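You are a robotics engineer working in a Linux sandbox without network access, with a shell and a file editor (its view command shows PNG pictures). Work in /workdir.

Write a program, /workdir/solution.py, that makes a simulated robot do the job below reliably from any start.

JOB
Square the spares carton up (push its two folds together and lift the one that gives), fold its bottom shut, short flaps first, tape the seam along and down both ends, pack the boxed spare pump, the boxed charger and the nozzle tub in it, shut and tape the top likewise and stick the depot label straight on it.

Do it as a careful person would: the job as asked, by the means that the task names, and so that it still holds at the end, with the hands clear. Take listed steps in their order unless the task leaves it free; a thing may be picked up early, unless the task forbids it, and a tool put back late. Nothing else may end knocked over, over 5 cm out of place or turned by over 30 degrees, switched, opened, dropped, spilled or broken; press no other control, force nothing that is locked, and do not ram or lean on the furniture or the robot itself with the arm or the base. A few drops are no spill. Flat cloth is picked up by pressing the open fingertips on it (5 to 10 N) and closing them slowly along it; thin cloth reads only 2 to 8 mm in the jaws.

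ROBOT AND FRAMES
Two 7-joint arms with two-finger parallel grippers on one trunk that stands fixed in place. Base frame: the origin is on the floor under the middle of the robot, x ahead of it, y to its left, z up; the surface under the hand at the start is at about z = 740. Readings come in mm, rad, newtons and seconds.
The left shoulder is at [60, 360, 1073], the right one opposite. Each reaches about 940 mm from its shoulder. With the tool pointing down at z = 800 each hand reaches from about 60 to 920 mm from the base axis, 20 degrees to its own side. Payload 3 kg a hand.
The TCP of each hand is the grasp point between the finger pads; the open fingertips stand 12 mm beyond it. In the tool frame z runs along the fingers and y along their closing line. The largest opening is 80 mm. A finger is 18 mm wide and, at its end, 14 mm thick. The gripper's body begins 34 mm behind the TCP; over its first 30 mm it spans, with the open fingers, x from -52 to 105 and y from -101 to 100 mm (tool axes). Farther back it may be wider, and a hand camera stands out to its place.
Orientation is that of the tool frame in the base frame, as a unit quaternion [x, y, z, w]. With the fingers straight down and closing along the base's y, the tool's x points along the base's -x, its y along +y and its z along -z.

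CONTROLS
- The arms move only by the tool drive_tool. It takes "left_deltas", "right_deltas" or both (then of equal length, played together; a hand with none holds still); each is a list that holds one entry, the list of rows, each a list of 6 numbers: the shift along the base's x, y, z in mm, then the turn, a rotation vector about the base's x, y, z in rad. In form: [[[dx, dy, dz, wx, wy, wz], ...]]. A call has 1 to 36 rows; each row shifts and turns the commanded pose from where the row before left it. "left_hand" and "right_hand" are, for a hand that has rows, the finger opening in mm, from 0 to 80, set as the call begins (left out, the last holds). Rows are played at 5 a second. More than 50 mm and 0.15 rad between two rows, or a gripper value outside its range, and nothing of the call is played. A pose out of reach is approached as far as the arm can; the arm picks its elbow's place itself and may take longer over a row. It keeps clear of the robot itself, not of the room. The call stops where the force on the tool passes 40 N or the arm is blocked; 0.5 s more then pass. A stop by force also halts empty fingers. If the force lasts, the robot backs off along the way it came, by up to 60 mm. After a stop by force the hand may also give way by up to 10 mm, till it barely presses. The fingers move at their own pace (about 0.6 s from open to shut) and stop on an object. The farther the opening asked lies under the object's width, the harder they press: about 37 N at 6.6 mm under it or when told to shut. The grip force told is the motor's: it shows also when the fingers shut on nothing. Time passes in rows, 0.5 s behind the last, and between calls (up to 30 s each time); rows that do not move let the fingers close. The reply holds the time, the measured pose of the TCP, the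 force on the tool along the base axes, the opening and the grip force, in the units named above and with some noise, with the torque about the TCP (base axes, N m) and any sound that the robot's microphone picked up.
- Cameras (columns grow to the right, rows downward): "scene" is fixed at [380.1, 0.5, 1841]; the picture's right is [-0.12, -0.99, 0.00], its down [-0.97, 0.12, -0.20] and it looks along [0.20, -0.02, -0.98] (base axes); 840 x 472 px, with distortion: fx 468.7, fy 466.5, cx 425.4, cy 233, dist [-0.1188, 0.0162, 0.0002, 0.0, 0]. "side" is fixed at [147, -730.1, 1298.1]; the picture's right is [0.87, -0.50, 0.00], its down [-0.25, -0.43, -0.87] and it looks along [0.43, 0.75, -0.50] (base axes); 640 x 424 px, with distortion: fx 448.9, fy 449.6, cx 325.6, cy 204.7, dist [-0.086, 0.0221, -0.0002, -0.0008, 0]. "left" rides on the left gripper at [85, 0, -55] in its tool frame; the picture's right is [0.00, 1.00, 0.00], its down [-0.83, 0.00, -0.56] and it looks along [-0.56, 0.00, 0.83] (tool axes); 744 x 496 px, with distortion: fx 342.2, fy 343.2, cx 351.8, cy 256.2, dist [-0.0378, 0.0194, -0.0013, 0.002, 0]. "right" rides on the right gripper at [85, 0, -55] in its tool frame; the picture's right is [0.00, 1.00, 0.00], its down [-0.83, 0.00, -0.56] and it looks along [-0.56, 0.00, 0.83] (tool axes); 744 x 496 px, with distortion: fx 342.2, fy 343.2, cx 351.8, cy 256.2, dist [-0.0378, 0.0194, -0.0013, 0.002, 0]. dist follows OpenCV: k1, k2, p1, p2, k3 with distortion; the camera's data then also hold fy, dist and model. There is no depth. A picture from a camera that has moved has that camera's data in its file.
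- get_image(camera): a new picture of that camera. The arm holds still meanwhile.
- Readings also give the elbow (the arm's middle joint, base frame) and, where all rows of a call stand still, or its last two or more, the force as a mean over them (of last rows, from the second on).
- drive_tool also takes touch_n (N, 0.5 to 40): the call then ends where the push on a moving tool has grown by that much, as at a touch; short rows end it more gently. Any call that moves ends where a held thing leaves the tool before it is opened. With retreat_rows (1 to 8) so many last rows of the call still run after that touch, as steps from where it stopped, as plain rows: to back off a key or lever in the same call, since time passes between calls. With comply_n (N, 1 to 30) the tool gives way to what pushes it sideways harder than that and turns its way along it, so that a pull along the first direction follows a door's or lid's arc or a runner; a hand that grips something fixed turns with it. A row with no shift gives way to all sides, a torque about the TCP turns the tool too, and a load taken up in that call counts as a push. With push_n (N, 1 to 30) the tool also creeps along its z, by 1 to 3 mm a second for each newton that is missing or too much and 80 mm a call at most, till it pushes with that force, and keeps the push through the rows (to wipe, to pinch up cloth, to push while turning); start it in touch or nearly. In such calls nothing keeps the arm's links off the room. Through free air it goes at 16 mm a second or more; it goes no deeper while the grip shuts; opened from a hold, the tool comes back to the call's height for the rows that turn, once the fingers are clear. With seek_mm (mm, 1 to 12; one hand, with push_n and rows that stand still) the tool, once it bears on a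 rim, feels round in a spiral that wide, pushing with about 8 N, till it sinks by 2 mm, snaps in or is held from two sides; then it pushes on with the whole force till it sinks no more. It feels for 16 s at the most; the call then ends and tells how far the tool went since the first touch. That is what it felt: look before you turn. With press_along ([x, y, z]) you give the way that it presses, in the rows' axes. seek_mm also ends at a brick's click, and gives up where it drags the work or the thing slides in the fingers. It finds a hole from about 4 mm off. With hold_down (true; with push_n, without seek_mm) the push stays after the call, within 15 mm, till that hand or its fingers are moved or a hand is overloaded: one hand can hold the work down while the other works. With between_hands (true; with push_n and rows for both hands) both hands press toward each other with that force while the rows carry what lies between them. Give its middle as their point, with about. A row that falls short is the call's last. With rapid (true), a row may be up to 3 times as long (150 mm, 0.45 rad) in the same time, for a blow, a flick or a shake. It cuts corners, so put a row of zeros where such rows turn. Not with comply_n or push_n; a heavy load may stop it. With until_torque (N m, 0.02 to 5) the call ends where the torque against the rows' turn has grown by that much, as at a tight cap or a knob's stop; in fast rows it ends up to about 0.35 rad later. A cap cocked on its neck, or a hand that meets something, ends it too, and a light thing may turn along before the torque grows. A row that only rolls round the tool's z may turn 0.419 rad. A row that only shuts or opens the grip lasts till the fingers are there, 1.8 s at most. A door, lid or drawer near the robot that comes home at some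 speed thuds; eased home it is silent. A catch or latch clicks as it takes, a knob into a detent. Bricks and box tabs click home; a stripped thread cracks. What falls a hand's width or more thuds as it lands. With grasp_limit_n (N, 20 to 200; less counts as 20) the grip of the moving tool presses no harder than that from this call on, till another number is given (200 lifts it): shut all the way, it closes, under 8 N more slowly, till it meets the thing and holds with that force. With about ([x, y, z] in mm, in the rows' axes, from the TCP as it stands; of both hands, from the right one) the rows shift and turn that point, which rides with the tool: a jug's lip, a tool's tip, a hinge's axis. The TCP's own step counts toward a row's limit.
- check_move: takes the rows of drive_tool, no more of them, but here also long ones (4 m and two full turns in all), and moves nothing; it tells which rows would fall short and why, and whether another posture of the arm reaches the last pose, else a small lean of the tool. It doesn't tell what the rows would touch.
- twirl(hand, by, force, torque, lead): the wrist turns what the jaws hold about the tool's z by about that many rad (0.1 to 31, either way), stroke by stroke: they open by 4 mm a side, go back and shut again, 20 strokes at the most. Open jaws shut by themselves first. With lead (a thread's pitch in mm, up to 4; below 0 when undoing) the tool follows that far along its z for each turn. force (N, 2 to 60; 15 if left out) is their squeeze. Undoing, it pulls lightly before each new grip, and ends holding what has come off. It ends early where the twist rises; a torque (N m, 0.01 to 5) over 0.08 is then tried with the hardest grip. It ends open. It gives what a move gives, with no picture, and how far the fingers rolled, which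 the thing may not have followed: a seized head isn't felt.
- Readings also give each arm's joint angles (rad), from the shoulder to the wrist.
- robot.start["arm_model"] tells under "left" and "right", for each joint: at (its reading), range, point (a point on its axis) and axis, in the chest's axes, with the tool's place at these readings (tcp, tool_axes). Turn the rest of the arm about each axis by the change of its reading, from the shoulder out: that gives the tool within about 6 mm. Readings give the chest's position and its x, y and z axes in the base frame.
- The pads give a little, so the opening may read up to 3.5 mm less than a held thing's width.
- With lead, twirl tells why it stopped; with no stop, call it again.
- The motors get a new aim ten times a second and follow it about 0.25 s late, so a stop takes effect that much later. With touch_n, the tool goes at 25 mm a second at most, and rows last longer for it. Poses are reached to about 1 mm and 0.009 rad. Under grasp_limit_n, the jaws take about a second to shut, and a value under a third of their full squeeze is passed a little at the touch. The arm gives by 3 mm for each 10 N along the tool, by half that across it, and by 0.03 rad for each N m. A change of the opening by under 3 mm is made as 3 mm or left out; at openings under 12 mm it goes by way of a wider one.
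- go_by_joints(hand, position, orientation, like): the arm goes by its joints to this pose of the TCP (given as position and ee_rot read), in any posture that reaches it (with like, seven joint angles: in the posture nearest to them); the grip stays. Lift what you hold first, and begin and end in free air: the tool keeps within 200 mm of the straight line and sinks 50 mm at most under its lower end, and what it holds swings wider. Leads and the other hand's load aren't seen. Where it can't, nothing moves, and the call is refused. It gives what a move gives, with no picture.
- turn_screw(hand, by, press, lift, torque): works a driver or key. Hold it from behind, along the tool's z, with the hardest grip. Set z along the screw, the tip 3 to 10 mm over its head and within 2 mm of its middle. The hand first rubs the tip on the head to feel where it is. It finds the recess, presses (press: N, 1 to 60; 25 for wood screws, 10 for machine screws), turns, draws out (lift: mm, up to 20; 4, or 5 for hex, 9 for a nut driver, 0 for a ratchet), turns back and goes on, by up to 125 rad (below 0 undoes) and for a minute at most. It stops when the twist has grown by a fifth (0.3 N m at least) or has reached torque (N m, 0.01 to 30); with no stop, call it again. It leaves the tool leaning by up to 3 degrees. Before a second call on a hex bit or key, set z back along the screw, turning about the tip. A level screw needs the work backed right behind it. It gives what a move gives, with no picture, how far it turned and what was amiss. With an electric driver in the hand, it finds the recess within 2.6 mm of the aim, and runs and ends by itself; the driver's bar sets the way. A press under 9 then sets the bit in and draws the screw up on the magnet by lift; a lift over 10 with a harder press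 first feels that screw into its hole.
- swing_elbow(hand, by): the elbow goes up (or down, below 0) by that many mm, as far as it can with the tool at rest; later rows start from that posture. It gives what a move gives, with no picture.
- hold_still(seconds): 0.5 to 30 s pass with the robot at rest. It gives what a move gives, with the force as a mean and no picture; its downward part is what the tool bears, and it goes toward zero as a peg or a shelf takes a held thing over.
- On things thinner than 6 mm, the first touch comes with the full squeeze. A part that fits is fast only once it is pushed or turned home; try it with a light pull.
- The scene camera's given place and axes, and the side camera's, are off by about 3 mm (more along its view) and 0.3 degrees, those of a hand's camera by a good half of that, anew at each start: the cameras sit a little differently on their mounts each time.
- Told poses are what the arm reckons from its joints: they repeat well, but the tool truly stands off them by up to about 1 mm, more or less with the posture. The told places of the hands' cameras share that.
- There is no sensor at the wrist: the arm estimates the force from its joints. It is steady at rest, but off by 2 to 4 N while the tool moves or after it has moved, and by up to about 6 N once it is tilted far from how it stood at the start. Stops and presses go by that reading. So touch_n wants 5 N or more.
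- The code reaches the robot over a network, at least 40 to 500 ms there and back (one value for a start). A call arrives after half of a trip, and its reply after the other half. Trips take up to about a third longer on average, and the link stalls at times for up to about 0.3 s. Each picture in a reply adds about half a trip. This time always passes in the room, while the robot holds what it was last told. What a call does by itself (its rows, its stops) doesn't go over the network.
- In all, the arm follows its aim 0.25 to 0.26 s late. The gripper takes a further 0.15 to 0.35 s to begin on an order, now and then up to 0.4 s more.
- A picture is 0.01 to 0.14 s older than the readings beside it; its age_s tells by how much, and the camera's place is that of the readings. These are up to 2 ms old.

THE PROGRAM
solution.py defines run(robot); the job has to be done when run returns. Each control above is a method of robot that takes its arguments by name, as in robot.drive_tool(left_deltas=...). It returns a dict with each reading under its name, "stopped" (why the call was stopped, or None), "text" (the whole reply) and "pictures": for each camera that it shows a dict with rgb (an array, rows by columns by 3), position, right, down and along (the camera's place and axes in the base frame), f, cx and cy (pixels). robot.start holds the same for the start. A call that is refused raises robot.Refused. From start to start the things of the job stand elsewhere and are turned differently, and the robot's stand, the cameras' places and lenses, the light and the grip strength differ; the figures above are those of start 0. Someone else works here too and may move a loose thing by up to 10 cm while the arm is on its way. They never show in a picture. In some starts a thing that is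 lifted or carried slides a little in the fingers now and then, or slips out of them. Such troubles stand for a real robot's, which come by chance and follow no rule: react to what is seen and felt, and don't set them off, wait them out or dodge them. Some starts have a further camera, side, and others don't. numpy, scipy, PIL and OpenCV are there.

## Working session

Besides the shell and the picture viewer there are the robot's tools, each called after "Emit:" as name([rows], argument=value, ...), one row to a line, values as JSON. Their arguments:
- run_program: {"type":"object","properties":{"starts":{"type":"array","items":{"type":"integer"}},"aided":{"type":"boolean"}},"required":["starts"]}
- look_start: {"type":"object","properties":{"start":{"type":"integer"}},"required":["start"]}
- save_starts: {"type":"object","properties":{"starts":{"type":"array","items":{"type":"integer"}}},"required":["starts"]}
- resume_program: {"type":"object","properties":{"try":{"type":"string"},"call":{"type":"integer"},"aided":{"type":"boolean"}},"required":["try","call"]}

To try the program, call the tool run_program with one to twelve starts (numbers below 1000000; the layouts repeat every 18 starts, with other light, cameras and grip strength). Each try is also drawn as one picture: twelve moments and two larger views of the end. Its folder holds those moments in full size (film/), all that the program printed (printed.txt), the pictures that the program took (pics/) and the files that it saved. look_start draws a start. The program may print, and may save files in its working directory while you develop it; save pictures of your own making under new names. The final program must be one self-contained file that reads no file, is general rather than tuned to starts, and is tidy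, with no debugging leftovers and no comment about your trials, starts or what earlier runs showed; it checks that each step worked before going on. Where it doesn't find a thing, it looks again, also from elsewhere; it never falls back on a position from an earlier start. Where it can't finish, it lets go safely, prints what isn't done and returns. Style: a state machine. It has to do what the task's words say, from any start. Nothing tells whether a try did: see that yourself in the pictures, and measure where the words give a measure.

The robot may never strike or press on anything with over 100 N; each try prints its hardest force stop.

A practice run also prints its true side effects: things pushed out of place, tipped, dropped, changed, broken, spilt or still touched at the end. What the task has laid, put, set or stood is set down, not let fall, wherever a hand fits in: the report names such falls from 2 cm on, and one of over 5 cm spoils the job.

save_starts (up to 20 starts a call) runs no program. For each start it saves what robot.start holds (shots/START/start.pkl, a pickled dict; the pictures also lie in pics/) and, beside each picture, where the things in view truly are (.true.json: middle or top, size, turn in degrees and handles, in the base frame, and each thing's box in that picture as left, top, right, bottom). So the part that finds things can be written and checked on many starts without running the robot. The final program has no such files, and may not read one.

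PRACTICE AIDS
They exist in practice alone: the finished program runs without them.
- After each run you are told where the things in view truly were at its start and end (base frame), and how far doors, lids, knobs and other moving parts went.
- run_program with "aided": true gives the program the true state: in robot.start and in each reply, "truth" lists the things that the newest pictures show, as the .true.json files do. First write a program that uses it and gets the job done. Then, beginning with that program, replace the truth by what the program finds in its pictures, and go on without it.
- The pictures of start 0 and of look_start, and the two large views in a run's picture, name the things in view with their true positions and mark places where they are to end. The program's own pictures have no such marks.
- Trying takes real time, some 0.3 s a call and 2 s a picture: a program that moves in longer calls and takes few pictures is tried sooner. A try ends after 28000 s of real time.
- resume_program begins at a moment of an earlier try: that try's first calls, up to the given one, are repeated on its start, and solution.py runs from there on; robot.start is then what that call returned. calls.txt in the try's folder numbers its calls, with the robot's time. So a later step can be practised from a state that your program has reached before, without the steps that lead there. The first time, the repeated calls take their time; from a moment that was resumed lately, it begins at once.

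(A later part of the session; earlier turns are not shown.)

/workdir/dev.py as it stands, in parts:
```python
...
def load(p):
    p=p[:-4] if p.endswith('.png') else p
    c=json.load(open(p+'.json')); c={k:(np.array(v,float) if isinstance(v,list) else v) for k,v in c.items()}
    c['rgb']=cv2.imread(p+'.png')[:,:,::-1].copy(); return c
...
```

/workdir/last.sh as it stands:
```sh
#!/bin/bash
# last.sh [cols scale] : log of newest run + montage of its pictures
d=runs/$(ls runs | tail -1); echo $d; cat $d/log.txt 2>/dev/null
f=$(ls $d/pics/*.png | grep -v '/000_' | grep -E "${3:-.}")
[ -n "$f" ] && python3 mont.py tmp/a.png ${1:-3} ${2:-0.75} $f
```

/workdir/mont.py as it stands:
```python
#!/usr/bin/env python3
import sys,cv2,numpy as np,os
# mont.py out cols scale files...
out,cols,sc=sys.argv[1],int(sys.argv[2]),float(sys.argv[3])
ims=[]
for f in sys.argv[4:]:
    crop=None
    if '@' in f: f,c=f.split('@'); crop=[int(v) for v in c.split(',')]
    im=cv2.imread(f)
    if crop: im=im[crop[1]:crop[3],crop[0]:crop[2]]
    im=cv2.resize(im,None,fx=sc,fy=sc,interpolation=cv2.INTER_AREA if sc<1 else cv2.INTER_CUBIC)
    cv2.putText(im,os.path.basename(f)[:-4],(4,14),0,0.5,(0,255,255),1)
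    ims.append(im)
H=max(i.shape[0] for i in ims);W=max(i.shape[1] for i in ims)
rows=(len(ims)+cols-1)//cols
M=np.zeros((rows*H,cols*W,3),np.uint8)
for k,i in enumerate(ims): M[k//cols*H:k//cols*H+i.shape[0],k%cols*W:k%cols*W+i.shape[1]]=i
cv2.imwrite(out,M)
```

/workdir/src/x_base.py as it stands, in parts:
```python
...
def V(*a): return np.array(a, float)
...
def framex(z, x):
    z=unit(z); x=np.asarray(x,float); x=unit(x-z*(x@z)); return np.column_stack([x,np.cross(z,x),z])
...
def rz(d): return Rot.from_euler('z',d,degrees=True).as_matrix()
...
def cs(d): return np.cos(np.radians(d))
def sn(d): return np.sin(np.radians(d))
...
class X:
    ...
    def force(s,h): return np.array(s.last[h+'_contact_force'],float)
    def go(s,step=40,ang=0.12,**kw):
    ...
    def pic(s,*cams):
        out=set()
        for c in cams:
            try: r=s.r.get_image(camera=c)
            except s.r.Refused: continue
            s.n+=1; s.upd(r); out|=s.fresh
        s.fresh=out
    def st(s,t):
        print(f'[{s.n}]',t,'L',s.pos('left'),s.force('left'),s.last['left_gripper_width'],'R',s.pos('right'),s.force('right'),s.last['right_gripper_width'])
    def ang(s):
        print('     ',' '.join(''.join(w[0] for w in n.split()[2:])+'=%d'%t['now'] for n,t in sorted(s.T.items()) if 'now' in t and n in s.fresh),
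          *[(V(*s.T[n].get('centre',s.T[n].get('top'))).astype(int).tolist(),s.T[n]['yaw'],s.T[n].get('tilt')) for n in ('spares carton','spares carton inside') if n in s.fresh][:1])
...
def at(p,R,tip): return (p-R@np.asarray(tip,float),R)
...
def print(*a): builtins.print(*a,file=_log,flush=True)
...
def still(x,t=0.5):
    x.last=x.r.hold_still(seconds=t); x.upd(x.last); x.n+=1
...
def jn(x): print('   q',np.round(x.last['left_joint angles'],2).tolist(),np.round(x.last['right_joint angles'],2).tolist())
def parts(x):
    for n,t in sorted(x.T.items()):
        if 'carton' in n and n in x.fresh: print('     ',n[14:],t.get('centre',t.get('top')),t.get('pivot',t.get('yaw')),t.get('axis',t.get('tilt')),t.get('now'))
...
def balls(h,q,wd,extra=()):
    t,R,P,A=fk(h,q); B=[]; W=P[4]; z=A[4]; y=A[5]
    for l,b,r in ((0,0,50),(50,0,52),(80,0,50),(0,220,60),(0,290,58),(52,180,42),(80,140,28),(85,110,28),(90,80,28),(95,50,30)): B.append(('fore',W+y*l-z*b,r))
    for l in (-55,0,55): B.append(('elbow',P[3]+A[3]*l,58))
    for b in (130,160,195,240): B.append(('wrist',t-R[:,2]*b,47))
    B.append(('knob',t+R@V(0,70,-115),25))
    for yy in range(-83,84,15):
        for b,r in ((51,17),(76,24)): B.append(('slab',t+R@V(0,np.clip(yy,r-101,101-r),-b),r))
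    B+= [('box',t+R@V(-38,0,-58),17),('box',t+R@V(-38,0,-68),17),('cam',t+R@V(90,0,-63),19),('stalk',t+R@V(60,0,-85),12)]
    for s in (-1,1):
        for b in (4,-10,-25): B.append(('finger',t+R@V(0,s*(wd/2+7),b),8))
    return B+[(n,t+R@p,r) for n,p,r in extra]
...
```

View /workdir/tmp/a.png

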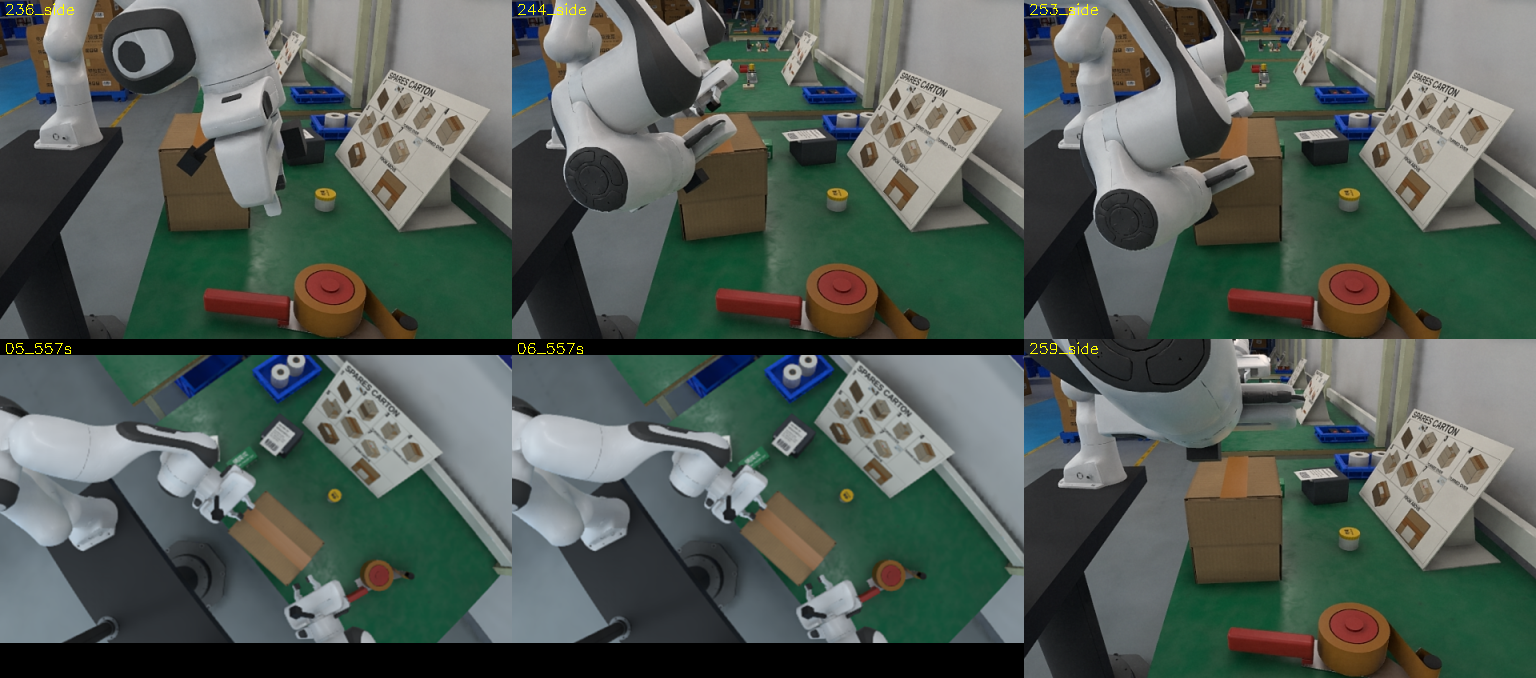

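```bash
cd /workdir && cat kin.py; cat tmp/k2.py | head -40; python3 - <<'E'
import pickle
s=pickle.load(open('shots/3/start.pkl','rb')); print([k for k in s]); print(s['chest position'],s['chest axes'])
for k in range(18):
    s=pickle.load(open(f'shots/{k}/start.pkl','rb')); print(k,list(s['pictures']),s['chest position'],[round(a) for a in s['pictures']['scene']['position']],s['pictures']['scene']['rgb'].shape[:2],round(s['pictures']['scene']['f']),s['pictures']['left']['rgb'].shape[:2],round(s['pictures']['left']['f']), s['left_position'],s['right_position'])
E
```

```text
import pickle,numpy as np
from scipy.spatial.transform import Rotation as Rot
np.set_printoptions(precision=2, suppress=True, linewidth=200)
S=pickle.load(open('/workdir/shots/16/start.pkl','rb'))
M={h:{k:np.array(v,float) for k,v in m.items()} for h,m in S['arm_model'].items() if h in('left','right')}; C=np.array(S['chest position'])
def rod(a,t):
    K=np.array([[0,-a[2],a[1]],[a[2],0,-a[0]],[-a[1],a[0],0]]); return np.eye(3)+np.sin(t)*K+(1-np.cos(t))*K@K
def fk(h,q):
    m=M[h]; R=np.eye(3); t=C.copy(); P=[];A=[]
    for i in range(7):
        a=m['axis'][i]/np.linalg.norm(m['axis'][i]); p=m['point'][i]
        P.append(R@p+t); A.append(R@a)
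        r=rod(a,q[i]-m['at'][i]); t=t+R@(p-r@p); R=R@r
    return R@m['tcp']+t, R@m['tool_axes'].T, np.array(P), np.array(A)
def ik(h,p,R,q,it=60):
    q=np.array(q,float); lo,hi=M[h]['range'].T
    for k in range(it):
        t,r,P,A=fk(h,q)
        e=np.r_[p-t,300*Rot.from_matrix(R@r.T).as_rotvec()]
        n=np.linalg.norm(e)
        if n<0.3: break
        J=np.r_[np.cross(A,t-P).T,300*A.T]
        if n>100: e=e*100/n
        free=np.ones(7,bool)
        for _ in range(3):
            Jf=J*free; dq=Jf.T@np.linalg.solve(Jf@Jf.T+100*np.eye(6),e)
            bad=((q<=lo+1e-6)&(dq<0))|((q>=hi-1e-6)&(dq>0))
            if not bad.any(): break
            free&=~bad
        q=np.clip(q+dq,lo,hi)
    return q,n
def margin(h,q):
    lo,hi=M[h]['range'].T; return np.minimum(q-lo,hi-q)
def sols(h,p,R,n=25,seed=0):
    rng=np.random.default_rng(seed); out=[]
    for k in range(n):
        q0=M[h]['at']+rng.normal(0,1,7)*[0.7,0.4,0.7,0.3,1,0.5,1.3]*(k>0)
        q,e=ik(h,np.asarray(p,float),R,np.clip(q0,*M[h]['range'].T))
        if e<1: out.append((margin(h,q).min(),q,fk(h,q)[2][3]))
    return sorted(out,key=lambda a:-a[0])
import sys,os; sys.path.insert(0,'/workdir'); os.chdir('/workdir/tmp')
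exec(open('/workdir/src/x_base.py').read()); print=builtins.print
import kin
np.set_printoptions(precision=2, suppress=True, linewidth=200)
T=ry(-17)@DOWN; h=V(-44,-15.5,-3); ro=V(141,-50.5,0)
def W(C,yaw,t,z,a):
    u=rz(yaw)@V(0,-1,0); G=gun(-u,a); return (C+u*t+UP*z+G@(h-ro),G@T)
path=[(135,-60,220),(135,0,200),(100,12,175),(0,12,160),(-110,12,130),(-125,12,100),(-135,-60,100)]

def end(C,yaw,hd,a,b,z,g=17):
    u=rz(yaw)@V(0,-1,0); S=1 if hd=='right' else -1
    return at(C+u*S*a+np.cross(UP,u)*b+UP*z,framex(-S*u*cs(g)-UP*sn(g),UP),(-9,0,12))
def best(hd,pose,f):
    s=[s for s in kin.sols(hd,*pose,n=40) if f(s[1]) and s[2][2]>1200]
    return '%.2f %s W%s'%(s[0][0],np.round(s[0][1],1),kin.fk(hd,s[0][1])[2][4].round()) if s else '-'
if __name__=='__main__':
  for C,yaw in [(V(560,-150,929),20),(V(560,-150,845),20),(V(560,-150,929),35),(V(560,-150,845),35)]:
    print(C,yaw)
    for w in path[:2]+path[3:4]+path[-1:]: print('  ',w,best('right',W(C,yaw,*w),lambda q:q[4]<0))
    print('   endR',best('right',end(C,yaw,'right',140,0,30),lambda q:q[4]<0))
    print('   endL',best('left',end(C,yaw,'left',140,0,30),lambda q:q[4]>0))
['stopped', 'text', 'time', 'left_position', 'left_ee_rot', 'left_contact_force', 'left_ft_torque', 'left_gripper_width', 'left_grip_force', 'left_joint angles', 'left_elbow', 'right_position', 'right_ee_rot', 'right_contact_force', 'right_ft_torque', 'right_gripper_width', 'right_grip_force', 'right_joint angles', 'right_elbow', 'chest position', 'chest axes', 'pictures', 'arm_model']
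[-0.1, -0.0, 1073.0] [[1.0, -0.0004, 0.0], [0.0004, 1.0, 0.0], [0.0, 0.0, 1.0]]
0 ['scene', 'right', 'left', 'side'] [-0.1, -0.2, 1072.8] [380, 0, 1841] (472, 840) 469 (496, 744) 342 [506.5, 233.0, 1039.4] [575.8, -182.5, 1045.1]
1 ['scene', 'right', 'left', 'side'] [0.0, -0.1, 1073.0] [445, 79, 1799] (472, 840) 398 (496, 744) 342 [644.5, 224.2, 1022.7] [527.1, -267.4, 1049.8]
2 ['scene', 'right', 'left', 'side'] [0.1, 0.2, 1073.0] [455, 104, 1787] (472, 840) 437 (496, 744) 342 [587.8, 325.8, 993.3] [631.9, -165.9, 988.2]
3 ['scene', 'right', 'left', 'side'] [-0.1, -0.0, 1073.0] [510, 72, 1780] (472, 840) 398 (496, 744) 342 [582.6, 172.1, 981.3] [494.2, -203.4, 1049.9]
4 ['scene', 'right', 'left', 'side'] [0.2, 0.0, 1073.0] [278, 79, 1828] (472, 840) 394 (496, 744) 342 [635.4, 232.6, 1039.1] [579.7, -240.5, 1083.1]
5 ['scene', 'right', 'left', 'side'] [-0.1, -0.1, 1072.8] [380, -86, 1791] (472, 840) 515 (496, 744) 342 [525.3, 185.7, 981.6] [559.2, -389.3, 984.1]
6 ['scene', 'right', 'left', 'side'] [-0.0, 0.0, 1073.0] [391, 167, 1813] (472, 840) 446 (496, 744) 342 [527.1, 193.0, 1024.6] [609.0, -260.5, 1051.4]
7 ['scene', 'right', 'left', 'side'] [-0.1, -0.3, 1073.0] [513, 62, 1818] (472, 840) 448 (496, 744) 342 [600.4, 239.8, 1065.6] [489.1, -225.7, 1016.3]
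8 ['scene', 'right', 'left', 'side'] [-0.0, -0.1, 1072.9] [477, -193, 1789] (472, 840) 467 (496, 744) 342 [529.1, 152.1, 1006.2] [470.4, -231.5, 993.0]
9 ['scene', 'right', 'left', 'side'] [0.1, 0.0, 1072.9] [244, 264, 2038] (472, 840) 570 (496, 744) 342 [529.7, 132.4, 983.7] [508.4, -261.8, 1085.8]
10 ['scene', 'right', 'left', 'side'] [-0.0, 0.0, 1072.9] [690, -28, 1836] (472, 840) 405 (496, 744) 342 [467.1, 246.0, 981.5] [564.7, -160.0, 1083.6]
11 ['scene', 'right', 'left', 'side'] [0.1, 0.1, 1073.0] [499, -165, 1817] (472, 840) 538 (496, 744) 342 [679.4, 161.6, 1046.6] [489.9, -285.7, 1008.5]
12 ['scene', 'right', 'left', 'side'] [0.0, 0.1, 1072.9] [512, 71, 1751] (472, 840) 412 (496, 744) 342 [570.4, 171.7, 1037.4] [612.3, -278.6, 1046.5]
13 ['scene', 'right', 'left', 'side'] [0.1, 0.0, 1073.1] [258, 134, 2157] (472, 840) 549 (496, 744) 342 [599.2, 283.8, 1065.8] [591.8, -232.1, 1077.3]
14 ['scene', 'right', 'left', 'side'] [0.1, -0.0, 1073.2] [185, -46, 1754] (472, 840) 490 (496, 744) 342 [488.4, 168.7, 1046.5] [422.8, -294.6, 1080.9]
15 ['scene', 'right', 'left', 'side'] [-0.0, -0.0, 1073.0] [414, -3, 1732] (472, 840) 435 (496, 744) 342 [522.6, 162.3, 1035.9] [528.0, -295.7, 1018.8]
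16 ['scene', 'right', 'left', 'side'] [-0.0, 0.2, 1072.9] [476, -101, 1798] (472, 840) 462 (496, 744) 342 [568.2, 232.3, 1050.0] [517.7, -167.2, 1054.9]
17 ['scene', 'right', 'left', 'side'] [-0.1, -0.0, 1072.9] [503, -190, 1803] (472, 840) 506 (496, 744) 342 [511.5, 176.0, 1018.7] [535.0, -226.1, 1002.0]
```

```bash
cd /workdir && sed -i "s/W=P\[4\]; z=A\[4\]; y=A\[5\]/W=P[4]; z=A[4]*(1 if h=='right' else -1); y=A[5]/" src/x_base.py && cat src/x_base.py - > solution.py <<'EOF'
def run(robot):
    x=X(robot); x.pic('side','scene')
    u=V(0,-1,0); w=V(1,0,0)
    RL=framex(rz(-15)@(u*cs(40)-UP*sn(40)),UP)
    RL=rz(30)@RL
    cor=max([V(a,b,12) for a in(-9,9) for b in (-14,14)],key=lambda p:(RL@p)@u); print(cor)
    def hands(C,roll,half):
        c=UP*cs(roll)+w*sn(roll); g=28*cs(roll)
        R=framex(-u*cs(g)-c*sn(g),c); e=9*np.sign(g)
        return dict(right=at(C+u*half+c*e,R,(e,0,12)),left=at(C-u*half,RL,cor))
    def seq(L): return {h:[o[h] for o in L] for h in H}
    def low(): return [min((round(b[1][2]-b[2]-740),b[0]) for b in balls(h,x.last[h+'_joint angles'],40)) for h in H]
    A=V(538,-102,878); B=V(538,-102,740+51); M=V(538,-102,740+195)
    x.go(**hands(V(538,-102,1050),0,220),ang=0.08,left_hand=0,right_hand=70)
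    p,R=x.cmd['right']
    x.go(right=[(p,R@rz(a)) for a in (-60,-120,-180)],ang=0.1); jn(x)
    x.go(**hands(A+UP*60,-180,160),ang=0.08); x.go(**hands(A,-180,135),step=20); x.st('near'); jn(x); print(low())
    x.go(**hands(A,-180,117.5),step=4); x.st('squeeze'); x.ang()
    x.go(**hands(M,-180,117.5),step=15); x.st('lift'); x.ang()
    for r in range(-180,0,45):
        if not x.go(**seq([hands(M,r+k,117.5) for k in np.linspace(0,45,13)[1:]]),ang=0.08): return
        x.st(r+45); jn(x); x.ang(); print(low())
        if r==-135: x.pic('side')
    x.go(**hands(B+UP*2,0,117.5),step=10); x.st('down'); x.ang(); print(low())
    x.go(**hands(B+UP*2,0,130),step=3); x.go(**seq([hands(B+UP*2,0,140),hands(B+UP*80,0,170)]),step=15); x.st('open'); x.ang()
    x.go(**hands(V(538,-150,1100),0,260),ang=0.08); x.pic('side','scene'); parts(x)
EOF
```

```text
(no output)
```

Emit:
resume_program(try="038_start16", call=186, aided=true)

```text
start 16: the program ran to its end; ended at 585 s after 19 calls; force stops 1, the hardest at 45 N; side effects: none; picture: runs/040_start16/film.png
truly, at the start (base frame, mm): spares carton middle [610.0, -107.0, 742.0], turned -84.0 degrees; boxed spare pump middle [620.0, 175.0, 763.0], turned -1.0 degrees; spares carton inside top [566.0, -111.0, 828.0], turned -84.0 degrees; boxed charger middle [563.0, 286.0, 759.0], turned -125.0 degrees; nozzle tub middle [803.0, -146.0, 759.0], turned 87.0 degrees; depot label middle [767.0, 147.0, 815.0], turned -79.0 degrees; spares carton front bottom flap middle [517.0, -116.0, 742.0], turned to 0.0 degrees (shut 90.0, open 0.0); spares carton left bottom flap middle [517.0, -81.0, 749.0], turned to 0.0 degrees (shut 90.0, open 0.0); spares carton back bottom flap middle [533.0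, -285.0, 752.0], turned to 0.0 degrees (shut 90.0, open 0.0); spares carton left wall middle [606.0, -72.0, 749.0], turned to 2.0 degrees (shut 90.0, open 0.0); spares carton back wall middle [627.0, -276.0, 752.0], turned to 178.0 degrees (shut 90.0, open 0.0); spares carton right bottom flap middle [541.0, -319.0, 745.0], turned to -0.0 degrees (shut 90.0, open 0.0); spares carton right wall middle [630.0, -311.0, 745.0], turned to 2.0 degrees (shut 90.0, open 0.0); label feeder middle [793.0, 152.0, 777.0], turned -79.0 degrees; spares carton left top flap middle [696.0, -63.0, 749.0], turned to 0.0 degrees (shut 90.0, open 0.0); spares carton front top flap middle [703.0, -97.0, 742.0], turned to 0.0 degrees (shut 90.0, open 0.0)
truly, at the end (base frame, mm): spares carton middle [543.0, -100.0, 915.0], turned -87.0 degrees; boxed spare pump middle [620.0, 175.0, 763.0], turned -1.0 degrees; boxed charger middle [563.0, 286.0, 759.0], turned -125.0 degrees; nozzle tub middle [803.0, -146.0, 759.0], turned 87.0 degrees; depot label middle [767.0, 147.0, 815.0], turned -79.0 degrees; spares carton left wall middle [537.0, 22.0, 828.0], turned to 90.0 degrees (shut 90.0, open 0.0); spares carton left top flap middle [448.0, 17.0, 828.0], turned to 1.3 degrees (shut 90.0, open 0.0); spares carton left bottom flap middle [586.0, -19.0, 829.0], turned to 89.9 degrees (shut 90.0, open 0.0); spares carton front top flap middle [450.0, -105.0, 915.0], turned to 0.5 degrees (shut 90.0, open 0.0); spares carton front bottom flap middle [594.0, -98.0, 872.0], turned to 90.2 degrees (shut 90.0, open 0.0); spares carton right wall middle [549.0, -222.0, 828.0], turned to 90.0 degrees (shut 90.0, open 0.0); spares carton right top flap middle [459.0, -226.0, 829.0], turned to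 -0.0 degrees (shut 90.0, open 0.0); red tape gun middle [694.0, -467.0, 769.0], turned -12.0 degrees; spares carton back bottom flap middle [594.0, -97.0, 785.0], turned to 90.2 degrees (shut 90.0, open 0.0); label feeder middle [793.0, 152.0, 777.0], turned -79.0 degrees; spares carton back wall middle [543.0, -100.0, 742.0], turned to 90.0 degrees (shut 90.0, open 0.0)
truly, parts that move: spares carton front bottom flap turns from 90 (shut) to 0 (open) degrees: 0 at the start, 0 to 90.3 on the way, 90.2 at the end; spares carton left bottom flap turns from 90 (shut) to 0 (open) degrees: 0 at the start, 0 to 90 on the way, 89.9 at the end; spares carton back bottom flap turns from 90 (shut) to 0 (open) degrees: 0 at the start, 0 to 90.3 on the way, 90.2 at the end; spares carton left wall turns from 90 (shut) to 0 (open) degrees: 2 at the start, 2 to 90 on the way, 90 at the end; spares carton back wall turns from 90 (shut) to 0 (open) degrees: 178 at the start, 90 to 178 on the way, 90 at the end; spares carton right bottom flap turns from 90 (shut) to 0 (open) degrees: -0 at the start, -0 to 90 on the way, 89.9 at the end; spares carton right wall turns from 90 (shut) to 0 (open) degrees: 2 at the start, 2 to 90 on the way, 90 at the end; spares carton left top flap turns from 90 (shut) to 0 (open) degrees: 0 at the start, 0 to 1.3 on the way, 1.3 at the end
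```

```bash
cd /workdir && ./last.sh 3 0.7 'side' | cut -c1-170
```

```text
runs/040_start16
[ 9. 14. 12.]
   q [-0.13, -0.13, 0.41, 2.4, 1.29, 0.8, 1.19] [-0.04, 0.02, -0.27, 2.25, 1.01, 1.49, -2.33]
[6] near L [547.4  49.9 879.5] [0.2 1.9 0. ] 0.0 R [ 539.2 -252.3  886.1] [-4.5  3.  -2.5] 69.9
   q [0.01, 0.38, 0.5, 2.25, 1.7, 0.46, 0.7] [0.09, 0.33, -0.19, 2.31, 1.28, 1.25, -2.62]
[(129, 'finger'), (77, 'cam')]
[7] squeeze L [548.1  37.  879.3] [-0.2  9.2 -0.5] 0.0 R [ 539.7 -239.9  886.1] [-4.5 -6.7 -3.3] 69.9
      bbf=90 btf=1 bw=90 fbf=90 lbf=90 ltf=1 lw=89 rbf=90 rtf=0 rw=89 ([451, -102, 877], -90.0, 90)
[8] lift L [548.6  37.5 935.2] [ 1.8 10.  -1.9] 0.0 R [ 539.4 -239.9  942.6] [-2.2 -7.1 -4.4] 69.9
      bbf=90 btf=1 bw=90 fbf=90 lbf=90 ltf=1 lw=89 rbf=90 rtf=0 rw=89 ([452, -101, 930], -90.0, 90)
[9] -135 L [548.4  37.3 935.2] [ 1.4  9.7 -1.7] 0.0 R [ 543.  -239.3  939.8] [-1.6 -6.1 -4.9] 69.9
   q [0.02, 0.25, 0.52, 2.27, 1.58, 0.47, 0.91] [0.03, 0.41, -0.18, 2.13, 1.17, 1.64, -1.8]
      bbf=90 btf=1 bw=90 fbf=90 lbf=90 ltf=1 lw=89 rbf=90 rtf=0 rw=89 ([452, -101, 944], -90.0, 98)
[(184, 'finger'), (135, 'cam')]
[10] -90 L [548.6  37.5 935.4] [ 1.3  9.9 -1.3] 0.0 R [ 540.1 -236.8  935.9] [-3.2 -4.1 -6.2] 69.9
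   q [0.02, 0.25, 0.52, 2.27, 1.58, 0.47, 0.91] [0.0, 0.44, -0.2, 2.26, 1.45, 1.71, -1.14]
      bbf=90 btf=1 bw=90 fbf=90 lbf=90 ltf=1 lw=89 rbf=90 rtf=0 rw=89 ([483, -100, 1004], -91.0, 143)
[(185, 'finger'), (96, 'slab')]
[12] -45 L [548.6  37.3 935.3] [ 1.9  9.7 -1. ] 0.0 R [ 536.  -239.2  939.7] [-3.7 -4.8 -3.4] 69.9
   q [0.02, 0.25, 0.52, 2.27, 1.58, 0.47, 0.91] [0.08, 0.19, -0.19, 2.47, 1.6, 1.32, -0.33]
      bbf=90 btf=1 bw=90 fbf=90 ftf=0 lbf=89 ltf=1 lw=89 rbf=89 rw=89 ([548, -100, 1024], -91.0, 172)
[(184, 'finger'), (136, 'slab')]
[13] 0 L [548.6  37.3 935.2] [ 0.8  9.7 -1.1] 0.0 R [ 539.9 -240.   943.2] [-4.2 -6.5 -5.1] 69.9
   q [0.02, 0.25, 0.52, 2.27, 1.59, 0.47, 0.9] [0.12, 0.18, -0.19, 2.35, 1.24, 1.23, 0.65]
      bbf=90 btf=1 bw=90 fbf=90 ftf=0 lbf=89 ltf=1 lw=89 rbf=89 rw=89 ([560, -103, 1017], -90.0, 165)
[(184, 'finger'), (181, 'box')]
  STOP 14 stopped in row 15 (left hand): the force on the tool passed its limit at 45 N (the readings are from after the stop); the commanded pose is now the measured one
[14] down L [551.3  38.9 811.6] [1.6 5.  5.1] 0.0 R [ 539.  -240.   803.4] [-1.7  1.2 -4.9] 69.9
      bbf=90 btf=1 bw=90 fbf=90 ftf=0 lbf=89 ltf=1 lw=89 rbf=89 rw=89 ([537, -102, 915], -90.0, 180)
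[(60, 'box'), (40, 'box')]
[16] open L [547.4  84.7 869.2] [ 1.1  1.4 -1.7] 0.0 R [ 538.9 -286.7  877.6] [-2.3  3.7 -4.7] 69.9
      bbf=90 btf=0 bw=90 fbf=90 ftf=0 lbf=89 ltf=1 lw=90 rbf=89 rw=90 ([543, -100, 915], -87.0, 180)
       [543.0, -100.0, 915.0] -87.0 180 None
      back bottom flap [594.0, -97.0, 785.0] [594.0, -97.0, 742.0] [0.05, -1.0, 0.0] 90.2
      back wall [543.0, -100.0, 742.0] [549.0, -220.0, 744.0] [1.0, 0.05, 0.0] 90.0
      front bottom flap [594.0, -98.0, 872.0] [594.0, -98.0, 915.0] [-0.05, 1.0, 0.0] 90.2
      front top flap [450.0, -105.0, 915.0] [493.0, -102.0, 915.0] [0.05, -1.0, 0.0] 0.5
      left bottom flap [586.0, -19.0, 829.0] [584.0, 24.0, 828.0] [0.0, 0.0, -1.0] 89.9
      left top flap [448.0, 17.0, 828.0] [491.0, 20.0, 828.0] [0.0, 0.0, 1.0] 1.3
      left wall [537.0, 22.0, 828.0] [537.0, 20.0, 743.0] [1.0, 0.05, 0.0] 90.0
      right bottom flap [594.0, -176.0, 829.0] [596.0, -219.0, 829.0] [0.0, 0.0, 1.0] 89.9
      right top flap [459.0, -226.0, 829.0] [502.0, -224.0, 829.0] [0.0, 0.0, -1.0] -0.0
      right wall [549.0, -222.0, 828.0] [549.0, -220.0, 914.0] [1.0, 0.05, 0.0] 90.0
```

```bash
cd /workdir && sed -i 's/117\.5/111/g; s/right_hand=70/right_hand=80/' solution.py && sed -i "s/^    x.go(\*\*hands(B+UP\*2,0,111),step=10)/    if abs(x.T['spares carton']['tilt']-90)>12: return\n    x.go(**hands(B+UP*2,0,111),step=10)/" solution.py && tail -8 solution.py | cut -c1-120
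```

```text
    for r in range(-180,0,45):
        if not x.go(**seq([hands(M,r+k,111) for k in np.linspace(0,45,13)[1:]]),ang=0.08): return
        x.st(r+45); jn(x); x.ang(); print(low())
        if r==-135: x.pic('side')
    if abs(x.T['spares carton']['tilt']-90)>12: return
    x.go(**hands(B+UP*2,0,111),step=10); x.st('down'); x.ang(); print(low())
    x.go(**hands(B+UP*2,0,130),step=3); x.go(**seq([hands(B+UP*2,0,140),hands(B+UP*80,0,170)]),step=15); x.st('open'); x
    x.go(**hands(V(538,-150,1100),0,260),ang=0.08); x.pic('side','scene'); parts(x)
```

Emit:
resume_program(try="038_start16", call=186, aided=true)

```text
start 16: the program ran to its end; ended at 582 s after 19 calls; force stops 3, the hardest at 74 N; side effects: none; picture: runs/041_start16/film.png
truly, at the start (base frame, mm): spares carton middle [610.0, -107.0, 742.0], turned -84.0 degrees; boxed spare pump middle [620.0, 175.0, 763.0], turned -1.0 degrees; spares carton inside top [566.0, -111.0, 828.0], turned -84.0 degrees; boxed charger middle [563.0, 286.0, 759.0], turned -125.0 degrees; nozzle tub middle [803.0, -146.0, 759.0], turned 87.0 degrees; depot label middle [767.0, 147.0, 815.0], turned -79.0 degrees; spares carton front bottom flap middle [517.0, -116.0, 742.0], turned to 0.0 degrees (shut 90.0, open 0.0); spares carton left bottom flap middle [517.0, -81.0, 749.0], turned to 0.0 degrees (shut 90.0, open 0.0); spares carton back bottom flap middle [533.0, -285.0, 752.0], turned to 0.0 degrees (shut 90.0, open 0.0); spares carton left wall middle [606.0, -72.0, 749.0], turned to 2.0 degrees (shut 90.0, open 0.0); spares carton back wall middle [627.0, -276.0, 752.0], turned to 178.0 degrees (shut 90.0, open 0.0); spares carton right bottom flap middle [541.0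, -319.0, 745.0], turned to -0.0 degrees (shut 90.0, open 0.0); spares carton right wall middle [630.0, -311.0, 745.0], turned to 2.0 degrees (shut 90.0, open 0.0); label feeder middle [793.0, 152.0, 777.0], turned -79.0 degrees; spares carton left top flap middle [696.0, -63.0, 749.0], turned to 0.0 degrees (shut 90.0, open 0.0); spares carton front top flap middle [703.0, -97.0, 742.0], turned to 0.0 degrees (shut 90.0, open 0.0)
truly, at the end (base frame, mm): spares carton middle [434.0, -86.0, 876.0], turned -102.0 degrees; boxed spare pump middle [620.0, 175.0, 763.0], turned -1.0 degrees; spares carton inside top [519.0, -105.0, 921.0], turned -102.0 degrees; boxed charger middle [563.0, 286.0, 759.0], turned -125.0 degrees; nozzle tub middle [803.0, -146.0, 759.0], turned 87.0 degrees; depot label middle [767.0, 147.0, 815.0], turned -79.0 degrees; spares carton left bottom flap middle [536.0, -28.0, 923.0], turned to 89.9 degrees (shut 90.0, open 0.0); spares carton left wall middle [546.0, 14.0, 876.0], turned to 90.0 degrees (shut 90.0, open 0.0); spares carton front bottom flap middle [476.0, -96.0, 927.0], turned to 90.2 degrees (shut 90.0, open 0.0); spares carton back bottom flap middle [562.0, -114.0, 927.0], turned to 90.2 degrees (shut 90.0, open 0.0); spares carton right bottom flap middle [502.0, -182.0, 923.0], turned to 89.9 degrees (shut 90.0, open 0.0); spares carton right wall middle [493.0, -224.0, 876.0], turned to 90.0 degrees (shut 90.0, open 0.0); spares carton left top flap middle [545.0, 13.0, 787.0], turned to 0.9 degrees (shut 90.0, open 0.0); spares carton back wall middle [604.0, -124.0, 876.0], turned to 90.0 degrees (shut 90.0, open 0.0); spares carton right top flap middle [493.0, -224.0, 787.0], turned to 0.1 degrees (shut 90.0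, open 0.0); red tape gun middle [694.0, -467.0, 769.0], turned -12.0 degrees
truly, parts that move: spares carton front bottom flap turns from 90 (shut) to 0 (open) degrees: 0 at the start, 0 to 90.3 on the way, 90.2 at the end; spares carton left bottom flap turns from 90 (shut) to 0 (open) degrees: 0 at the start, 0 to 90 on the way, 89.9 at the end; spares carton back bottom flap turns from 90 (shut) to 0 (open) degrees: 0 at the start, 0 to 90.3 on the way, 90.2 at the end; spares carton left wall turns from 90 (shut) to 0 (open) degrees: 2 at the start, 2 to 90 on the way, 90 at the end; spares carton back wall turns from 90 (shut) to 0 (open) degrees: 178 at the start, 90 to 178 on the way, 90 at the end; spares carton right bottom flap turns from 90 (shut) to 0 (open) degrees: -0 at the start, -0 to 90 on the way, 89.9 at the end; spares carton right wall turns from 90 (shut) to 0 (open) degrees: 2 at the start, 2 to 90 on the way, 90 at the end; spares carton left top flap turns from 90 (shut) to 0 (open) degrees: 0 at the start, 0 to 1.3 on the way, 0.9 at the end
```

```bash
cd /workdir && ./last.sh 3 0.7 'side' | cut -c1-170 | grep -v '^   q'
```

```text
runs/041_start16
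[ 9. 14. 12.]
[6] near L [547.5  50.2 879. ] [0.1 1.8 0.1] 0.0 R [ 538.9 -252.2  886.1] [-4.4  3.2 -2.6] 80.0
[(128, 'finger'), (76, 'cam')]
[7] squeeze L [549.7  36.7 878.7] [-0.1 19.7 -1.2] 0.0 R [ 540.9 -239.2  886.2] [ -4.8 -16.1  -3.1] 80.0
      bbf=90 btf=2 bw=90 fbf=90 lbf=90 ltf=1 lw=89 rbf=90 rtf=0 rw=89 ([452, -101, 877], -90.0, 90)
[8] lift L [550.2  36.2 934.3] [ 1.9 21.  -2. ] 0.0 R [ 540.5 -239.3  943. ] [ -3.7 -17.1  -4.2] 80.0
      bbf=90 btf=1 bw=90 fbf=90 lbf=90 ltf=1 lw=89 rbf=90 rtf=0 rw=89 ([451, -103, 894], -91.0, 90)
[9] -135 L [548.8  34.  935.1] [-1.1 16.5 -1.4] 0.0 R [ 545.4 -238.1  941.8] [ -0.2 -15.8   0. ] 79.6
      bbf=90 bw=90 fbf=90 ftf=0 lbf=90 ltf=1 lw=89 rbf=90 rtf=0 rw=89 ([461, -115, 902], -83.0, 99)
[(185, 'finger'), (137, 'cam')]
[10] -90 L [549.4  35.5 936.8] [-1.1 18.6  2.2] 0.0 R [ 541.9 -235.3  937.8] [ -0.3 -13.6   1.9] 78.7
      bbf=90 btf=3 bw=90 fbf=90 lbf=90 ltf=1 lw=89 rbf=90 rtf=0 rw=89 ([452, -101, 882], -90.0, 90)
[(186, 'finger'), (99, 'slab')]
[12] -45 L [550.4  35.2 936.3] [ 4.  17.2  1.3] 0.0 R [ 535.6 -236.8  938.5] [ -5.  -13.5  -5.4] 80.0
      bbf=90 btf=0 bw=90 fbf=90 lbf=89 ltf=1 lw=89 rbf=89 rtf=0 rw=89 ([437, -92, 894], -96.0, 93)
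[(185, 'finger'), (135, 'slab')]
[13] 0 L [547.3  25.8 935.7] [0.4 0.8 1. ] 0.0 R [ 538.9 -227.8  943.4] [-4.6  3.2 -4.3] 80.0
      bbf=90 btf=1 bw=90 fbf=90 lbf=89 ltf=0 lw=90 rbf=89 rtf=0 rw=90 ([430, -87, 877], -102.0, 90)
[(185, 'finger'), (180, 'box')]
  STOP 14 stopped in row 4 (right hand): the force on the tool passed its limit at 48 N (the readings are from after the stop); the commanded pose is now the measured one
[14] down L [552.3  28.8 929.1] [0.7 2.2 3.5] 0.0 R [ 543.2 -229.7  938.3] [-4.1  3.9 -1.1] 80.0
      bbf=90 btf=3 bw=90 fbf=90 lbf=89 ltf=0 lw=90 rbf=89 rtf=0 rw=90 ([434, -87, 876], -102.0, 90)
[(178, 'finger'), (174, 'box')]
  STOP 15 stopped in row 7 (right hand): the force on the tool passed its limit at 48 N (the readings are from after the stop); the commanded pose is now the measured one
  STOP 16 stopped in row 3 (right hand): the force on the tool passed its limit at 74 N (the readings are from after the stop); the commanded pose is now the measured one
[16] open L [550.8  36.  900.9] [ 2.4  1.  -0.8] 0.0 R [ 547.  -238.7  931.8] [-2.5  2.1 -1.6] 80.0
      bbf=90 btf=1 bw=90 fbf=90 lbf=89 ltf=0 lw=90 rbf=89 rtf=0 rw=90 ([434, -86, 876], -102.0, 90)
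       [434.0, -86.0, 876.0] -102.0 90 None
      back bottom flap [562.0, -114.0, 927.0] [604.0, -124.0, 927.0] [-0.22, -0.98, 0.0] 90.2
      back wall [604.0, -124.0, 876.0] [576.0, -241.0, 876.0] [0.0, 0.0, 1.0] 90.0
      front bottom flap [476.0, -96.0, 927.0] [434.0, -86.0, 927.0] [0.22, 0.98, 0.0] 90.2
      inside [519.0, -105.0, 921.0] -102.0 None None
      left bottom flap [536.0, -28.0, 923.0] [546.0, 14.0, 923.0] [0.98, -0.22, 0.0] 89.9
      left top flap [545.0, 13.0, 787.0] [546.0, 14.0, 830.0] [-0.98, 0.22, 0.0] 0.9
      left wall [546.0, 14.0, 876.0] [628.0, -6.0, 876.0] [0.0, 0.0, 1.0] 90.0
      right bottom flap [502.0, -182.0, 923.0] [493.0, -224.0, 923.0] [-0.98, 0.22, 0.0] 89.9
      right top flap [493.0, -224.0, 787.0] [493.0, -224.0, 830.0] [0.98, -0.22, 0.0] 0.1
      right wall [493.0, -224.0, 876.0] [410.0, -204.0, 876.0] [0.0, 0.0, 1.0] 90.0
```

```bash
cd /workdir && cat src/x_base.py - > solution.py <<'EOF'
def run(robot):
    x=X(robot); x.pic('side')
    def cz(): t=x.T['spares carton']; return (round(t['centre'][2]-876),t['tilt'],t['yaw'])
    def hands(C,u,roll,half,g):
        w=np.cross(UP,u); c=UP*cs(roll)+w*sn(roll); o={}
        for h,s in (('left',1),('right',-1)):
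            R=framex(s*u*cs(g)-c*sn(g),c); o[h]=at(C-s*u*half,R,(9 if g else 0,0,12))
        return o
    def seq(L): return {h:[o[h] for o in L] for h in H}
    x.go(**hands(V(538,-102,1050),V(0,-1,0),0,220,15),ang=0.08)
    for g,op,half in ((15,60,119.5),(15,60,112),(0,60,119.5),(0,60,112),(28,60,119.5),(28,60,112),(8,60,116),(15,60,121.5)):
        t=x.T['spares carton']; u=V(cs(t['yaw']),sn(t['yaw']),0); w=np.cross(UP,u); C=V(*t['centre'][:2],878)+w*87
        x.go(**hands(C,u,0,140,g),left_hand=op,right_hand=op,ang=0.06,step=15)
        x.go(**hands(C,u,0,half,g),step=4); o=[round((x.force('left')-x.force('right'))@-u/2,1)]
        x.go(**hands(C+UP*45,u,0,half,g),step=10); o.append(cz())
        still(x,3); o.append(cz())
        if cz()[0]>35:
            x.go(**seq([hands(C+UP*45,u,r,half,g) for r in (-5,-10,-15,-20,-25,-30)]),ang=0.05); o.append(cz())
            x.go(**seq([hands(C+UP*45,u,r,half,g) for r in (-25,-20,-15,-10,-5,0)]),ang=0.05); o.append(cz())
        print(g,op,half,*o)
        d=45-cz()[0]+3
        x.go(**hands(C+UP*d,u,0,half,g),step=10); x.go(**hands(C+UP*d,u,0,140,g),step=4)
EOF
```

```text
(no output)
```

Emit:
resume_program(try="038_start16", call=186, aided=true)

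```text
start 16: the program ran to its end; ended at 696 s after 62 calls; force stops 0; side effects: none; picture: runs/042_start16/film.png
truly, at the start (base frame, mm): spares carton middle [610.0, -107.0, 742.0], turned -84.0 degrees; boxed spare pump middle [620.0, 175.0, 763.0], turned -1.0 degrees; spares carton inside top [566.0, -111.0, 828.0], turned -84.0 degrees; boxed charger middle [563.0, 286.0, 759.0], turned -125.0 degrees; nozzle tub middle [803.0, -146.0, 759.0], turned 87.0 degrees; depot label middle [767.0, 147.0, 815.0], turned -79.0 degrees; spares carton front bottom flap middle [517.0, -116.0, 742.0], turned to 0.0 degrees (shut 90.0, open 0.0); spares carton left bottom flap middle [517.0, -81.0, 749.0], turned to 0.0 degrees (shut 90.0, open 0.0); spares carton back bottom flap middle [533.0, -285.0, 752.0], turned to 0.0 degrees (shut 90.0, open 0.0); spares carton left wall middle [606.0, -72.0, 749.0], turned to 2.0 degrees (shut 90.0, open 0.0); spares carton back wall middle [627.0, -276.0, 752.0], turned to 178.0 degrees (shut 90.0, open 0.0); spares carton right bottom flap middle [541.0, -319.0, 745.0], turned to -0.0 degrees (shut 90.0, open 0.0); spares carton right wall middle [630.0, -311.0, 745.0], turned to 2.0 degrees (shut 90.0, open 0.0); label feeder middle [793.0, 152.0, 777.0], turned -79.0 degrees; spares carton left top flap middle [696.0, -63.0, 749.0], turned to 0.0 degrees (shut 90.0, open 0.0); spares carton front top flap middle [703.0, -97.0, 742.0], turned to 0.0 degrees (shut 90.0, open 0.0)
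truly, at the end (base frame, mm): spares carton middle [442.0, -105.0, 876.0], turned -89.0 degrees; boxed spare pump middle [620.0, 175.0, 763.0], turned -1.0 degrees; spares carton inside top [529.0, -104.0, 921.0], turned -89.0 degrees; nozzle tub middle [803.0, -146.0, 759.0], turned 87.0 degrees; depot label middle [767.0, 147.0, 815.0], turned -79.0 degrees; spares carton right wall middle [531.0, -226.0, 876.0], turned to 90.0 degrees (shut 90.0, open 0.0); spares carton left wall middle [527.0, 18.0, 876.0], turned to 90.0 degrees (shut 90.0, open 0.0); spares carton right top flap middle [531.0, -226.0, 787.0], turned to -0.0 degrees (shut 90.0, open 0.0); spares carton left top flap middle [527.0, 17.0, 787.0], turned to 1.2 degrees (shut 90.0, open 0.0); spares carton left bottom flap middle [528.0, -25.0, 923.0], turned to 89.7 degrees (shut 90.0, open 0.0); spares carton right bottom flap middle [531.0, -183.0, 923.0], turned to 89.7 degrees (shut 90.0, open 0.0); spares carton back bottom flap middle [573.0, -103.0, 927.0], turned to 89.9 degrees (shut 90.0, open 0.0); spares carton front bottom flap middle [486.0, -105.0, 927.0], turned to 89.9 degrees (shut 90.0, open 0.0); spares carton back wall middle [616.0, -103.0, 876.0], turned to 90.0 degrees (shut 90.0, open 0.0); spares carton back top flap middle [615.0, -103.0, 783.0], turned to 1.5 degrees (shut 90.0, open 0.0); spares carton front top flap middle [442.0, -105.0, 783.0], turned to -0.5 degrees (shut 90.0, open 0.0)
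truly, parts that move: spares carton front bottom flap turns from 90 (shut) to 0 (open) degrees: 0 at the start, 0 to 90.3 on the way, 89.9 at the end; spares carton left bottom flap turns from 90 (shut) to 0 (open) degrees: 0 at the start, 0 to 90 on the way, 89.7 at the end; spares carton back bottom flap turns from 90 (shut) to 0 (open) degrees: 0 at the start, 0 to 90.3 on the way, 89.9 at the end; spares carton left wall turns from 90 (shut) to 0 (open) degrees: 2 at the start, 2 to 90 on the way, 90 at the end; spares carton back wall turns from 90 (shut) to 0 (open) degrees: 178 at the start, 90 to 178 on the way, 90 at the end; spares carton right bottom flap turns from 90 (shut) to 0 (open) degrees: -0 at the start, -0 to 90 on the way, 89.7 at the end; spares carton right wall turns from 90 (shut) to 0 (open) degrees: 2 at the start, 2 to 90 on the way, 90 at the end; spares carton left top flap turns from 90 (shut) to 0 (open) degrees: 0 at the start, 0 to 1.3 on the way, 1.2 at the end
```

```bash
cd /workdir && ./last.sh 3 0.7 'side' | cut -c1-170 | grep -v '^   q'
```

```text
runs/042_start16
15 60 119.5 7.4 (45, 90, -90.0) (45, 90, -90.0) (2, 60, -90.0) (45, 90, -90.0)
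15 60 112 20.4 (45, 90, -90.0) (45, 90, -90.0) (2, 60, -90.0) (45, 90, -90.0)
0 60 119.5 8.9 (45, 90, -90.0) (45, 90, -90.0) (2, 61, -90.0) (46, 91, -90.0)
0 60 112 22.0 (44, 90, -90.0) (44, 90, -90.0) (1, 60, -90.0) (44, 90, -90.0)
28 60 119.5 5.6 (1, 90, -90.0) (1, 90, -90.0)
28 60 112 20.6 (1, 90, -89.0) (1, 90, -89.0)
8 60 116 11.8 (44, 90, -89.0) (45, 90, -89.0) (1, 60, -89.0) (45, 90, -89.0)
15 60 121.5 3.9 (45, 90, -89.0) (45, 90, -89.0) (3, 61, -89.0) (49, 94, -89.0)
```

```bash
cd /workdir && cat src/x_base.py - > solution.py <<'EOF'
def run(robot):
    x=X(robot); x.pic('side')
    u=V(0,-1,0); w=V(1,0,0)
    def hands(C,roll,half):
        c=UP*cs(roll)+w*sn(roll); g=14*cs(roll); e=9*np.sign(g); o={}
        for h,s in (('left',1),('right',-1)):
            o[h]=at(C-s*u*half+c*e,framex(s*u*cs(g)-c*sn(g),c),(e,0,12))
        return o
    def seq(L): return {h:[o[h] for o in L] for h in H}
    def low(): return [sorted({b[0]:round(b[1][2]-b[2]-740) for b in sorted(balls(h,x.last[h+'_joint angles'],40),key=lambda b:-b[1][2]+b[2])}.items(),key=lambda a:a[1])[:4] for h in H]
    A=V(538,-102,740+111); B=V(538,-102,740+78); M=V(538,-102,740+185)
    x.go(**hands(V(538,-102,1050),0,220),ang=0.08,left_hand=60,right_hand=60)
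    x.go(**seq([hands(V(538,-102,1000),r,200) for r in range(0,-181,-15)]),ang=0.1); jn(x)
    x.go(**hands(A+UP*60,-180,160),ang=0.08); x.go(**hands(A,-180,135),step=20); x.st('near'); jn(x); print(low())
    x.go(**hands(A,-180,116),step=4); x.st('squeeze'); x.ang()
    x.go(**hands(M,-180,116),step=15); x.st('lift'); x.ang()
    for r in range(-180,0,45):
        if not x.go(**seq([hands(M,r+k,116) for k in np.linspace(0,45,13)[1:]]),ang=0.08): return
        x.st(r+45); jn(x); x.ang()
        if r==-135: x.pic('side'); print(low())
    if abs(x.T['spares carton']['tilt']-90)>12: return
    x.go(**hands(B+UP*2,0,116),step=10); x.st('down'); x.ang(); print(low())
    x.go(**hands(B+UP*2,0,130),step=3); x.go(**seq([hands(B+UP*2,0,140),hands(B+UP*80,0,170)]),step=15); x.st('open'); x.ang()
    x.go(**hands(V(538,-102,1100),0,260),ang=0.08); x.pic('side','scene','left','right'); parts(x)
EOF
```

```text
(no output)
```

Emit:
resume_program(try="038_start16", call=186, aided=true)

```text
start 16: the program ran to its end; ended at 586 s after 21 calls; force stops 0; side effects: none; picture: runs/043_start16/film.png
truly, at the start (base frame, mm): spares carton middle [610.0, -107.0, 742.0], turned -84.0 degrees; boxed spare pump middle [620.0, 175.0, 763.0], turned -1.0 degrees; spares carton inside top [566.0, -111.0, 828.0], turned -84.0 degrees; boxed charger middle [563.0, 286.0, 759.0], turned -125.0 degrees; nozzle tub middle [803.0, -146.0, 759.0], turned 87.0 degrees; depot label middle [767.0, 147.0, 815.0], turned -79.0 degrees; spares carton front bottom flap middle [517.0, -116.0, 742.0], turned to 0.0 degrees (shut 90.0, open 0.0); spares carton left bottom flap middle [517.0, -81.0, 749.0], turned to 0.0 degrees (shut 90.0, open 0.0); spares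 carton back bottom flap middle [533.0, -285.0, 752.0], turned to 0.0 degrees (shut 90.0, open 0.0); spares carton left wall middle [606.0, -72.0, 749.0], turned to 2.0 degrees (shut 90.0, open 0.0); spares carton back wall middle [627.0, -276.0, 752.0], turned to 178.0 degrees (shut 90.0, open 0.0); spares carton right bottom flap middle [541.0, -319.0, 745.0], turned to -0.0 degrees (shut 90.0, open 0.0); spares carton right wall middle [630.0, -311.0, 745.0], turned to 2.0 degrees (shut 90.0, open 0.0); label feeder middle [793.0, 152.0, 777.0], turned -79.0 degrees; spares carton left top flap middle [696.0, -63.0, 749.0], turned to 0.0 degrees (shut 90.0, open 0.0); spares carton front top flap middle [703.0, -97.0, 742.0], turned to 0.0 degrees (shut 90.0, open 0.0)
truly, at the end (base frame, mm): spares carton middle [624.0, -103.0, 792.0], turned -90.0 degrees; boxed spare pump middle [620.0, 175.0, 763.0], turned -1.0 degrees; spares carton inside top [538.0, -103.0, 748.0], turned -90.0 degrees; boxed charger middle [563.0, 286.0, 759.0], turned -125.0 degrees; nozzle tub middle [803.0, -146.0, 759.0], turned 87.0 degrees; depot label middle [767.0, 147.0, 815.0], turned -79.0 degrees; spares carton left top flap middle [537.0, 18.0, 882.0], turned to 1.2 degrees (shut 90.0, open 0.0); spares carton right top flap middle [538.0, -225.0, 882.0], turned to -0.0 degrees (shut 90.0, open 0.0); spares carton left wall middle [537.0, 19.0, 792.0], turned to 89.9 degrees (shut 90.0, open 0.0); spares carton right wall middle [538.0, -225.0, 792.0], turned to 89.9 degrees (shut 90.0, open 0.0); spares carton front top flap middle [624.0, -103.0, 886.0], turned to 0.1 degrees (shut 90.0, open 0.0); spares carton back top flap middle [452.0, -103.0, 886.0], turned to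 1.2 degrees (shut 90.0, open 0.0); red tape gun middle [694.0, -467.0, 769.0], turned -12.0 degrees; spares carton left bottom flap middle [537.0, -24.0, 746.0], turned to 89.9 degrees (shut 90.0, open 0.0); spares carton right bottom flap middle [538.0, -182.0, 746.0], turned to 89.9 degrees (shut 90.0, open 0.0); label feeder middle [793.0, 152.0, 777.0], turned -79.0 degrees
truly, parts that move: spares carton front bottom flap turns from 90 (shut) to 0 (open) degrees: 0 at the start, 0 to 90.3 on the way, 90.2 at the end; spares carton left bottom flap turns from 90 (shut) to 0 (open) degrees: 0 at the start, 0 to 90 on the way, 89.9 at the end; spares carton back bottom flap turns from 90 (shut) to 0 (open) degrees: 0 at the start, 0 to 90.3 on the way, 90.2 at the end; spares carton left wall turns from 90 (shut) to 0 (open) degrees: 2 at the start, 2 to 90 on the way, 89.9 at the end; spares carton back wall turns from 90 (shut) to 0 (open) degrees: 178 at the start, 90.1 to 178 on the way, 90.1 at the end; spares carton right bottom flap turns from 90 (shut) to 0 (open) degrees: -0 at the start, -0 to 90 on the way, 89.9 at the end; spares carton right wall turns from 90 (shut) to 0 (open) degrees: 2 at the start, 2 to 89.9 on the way, 89.9 at the end; spares carton left top flap turns from 90 (shut) to 0 (open) degrees: 0 at the start, 0 to 1.3 on the way, 1.2 at the end
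```

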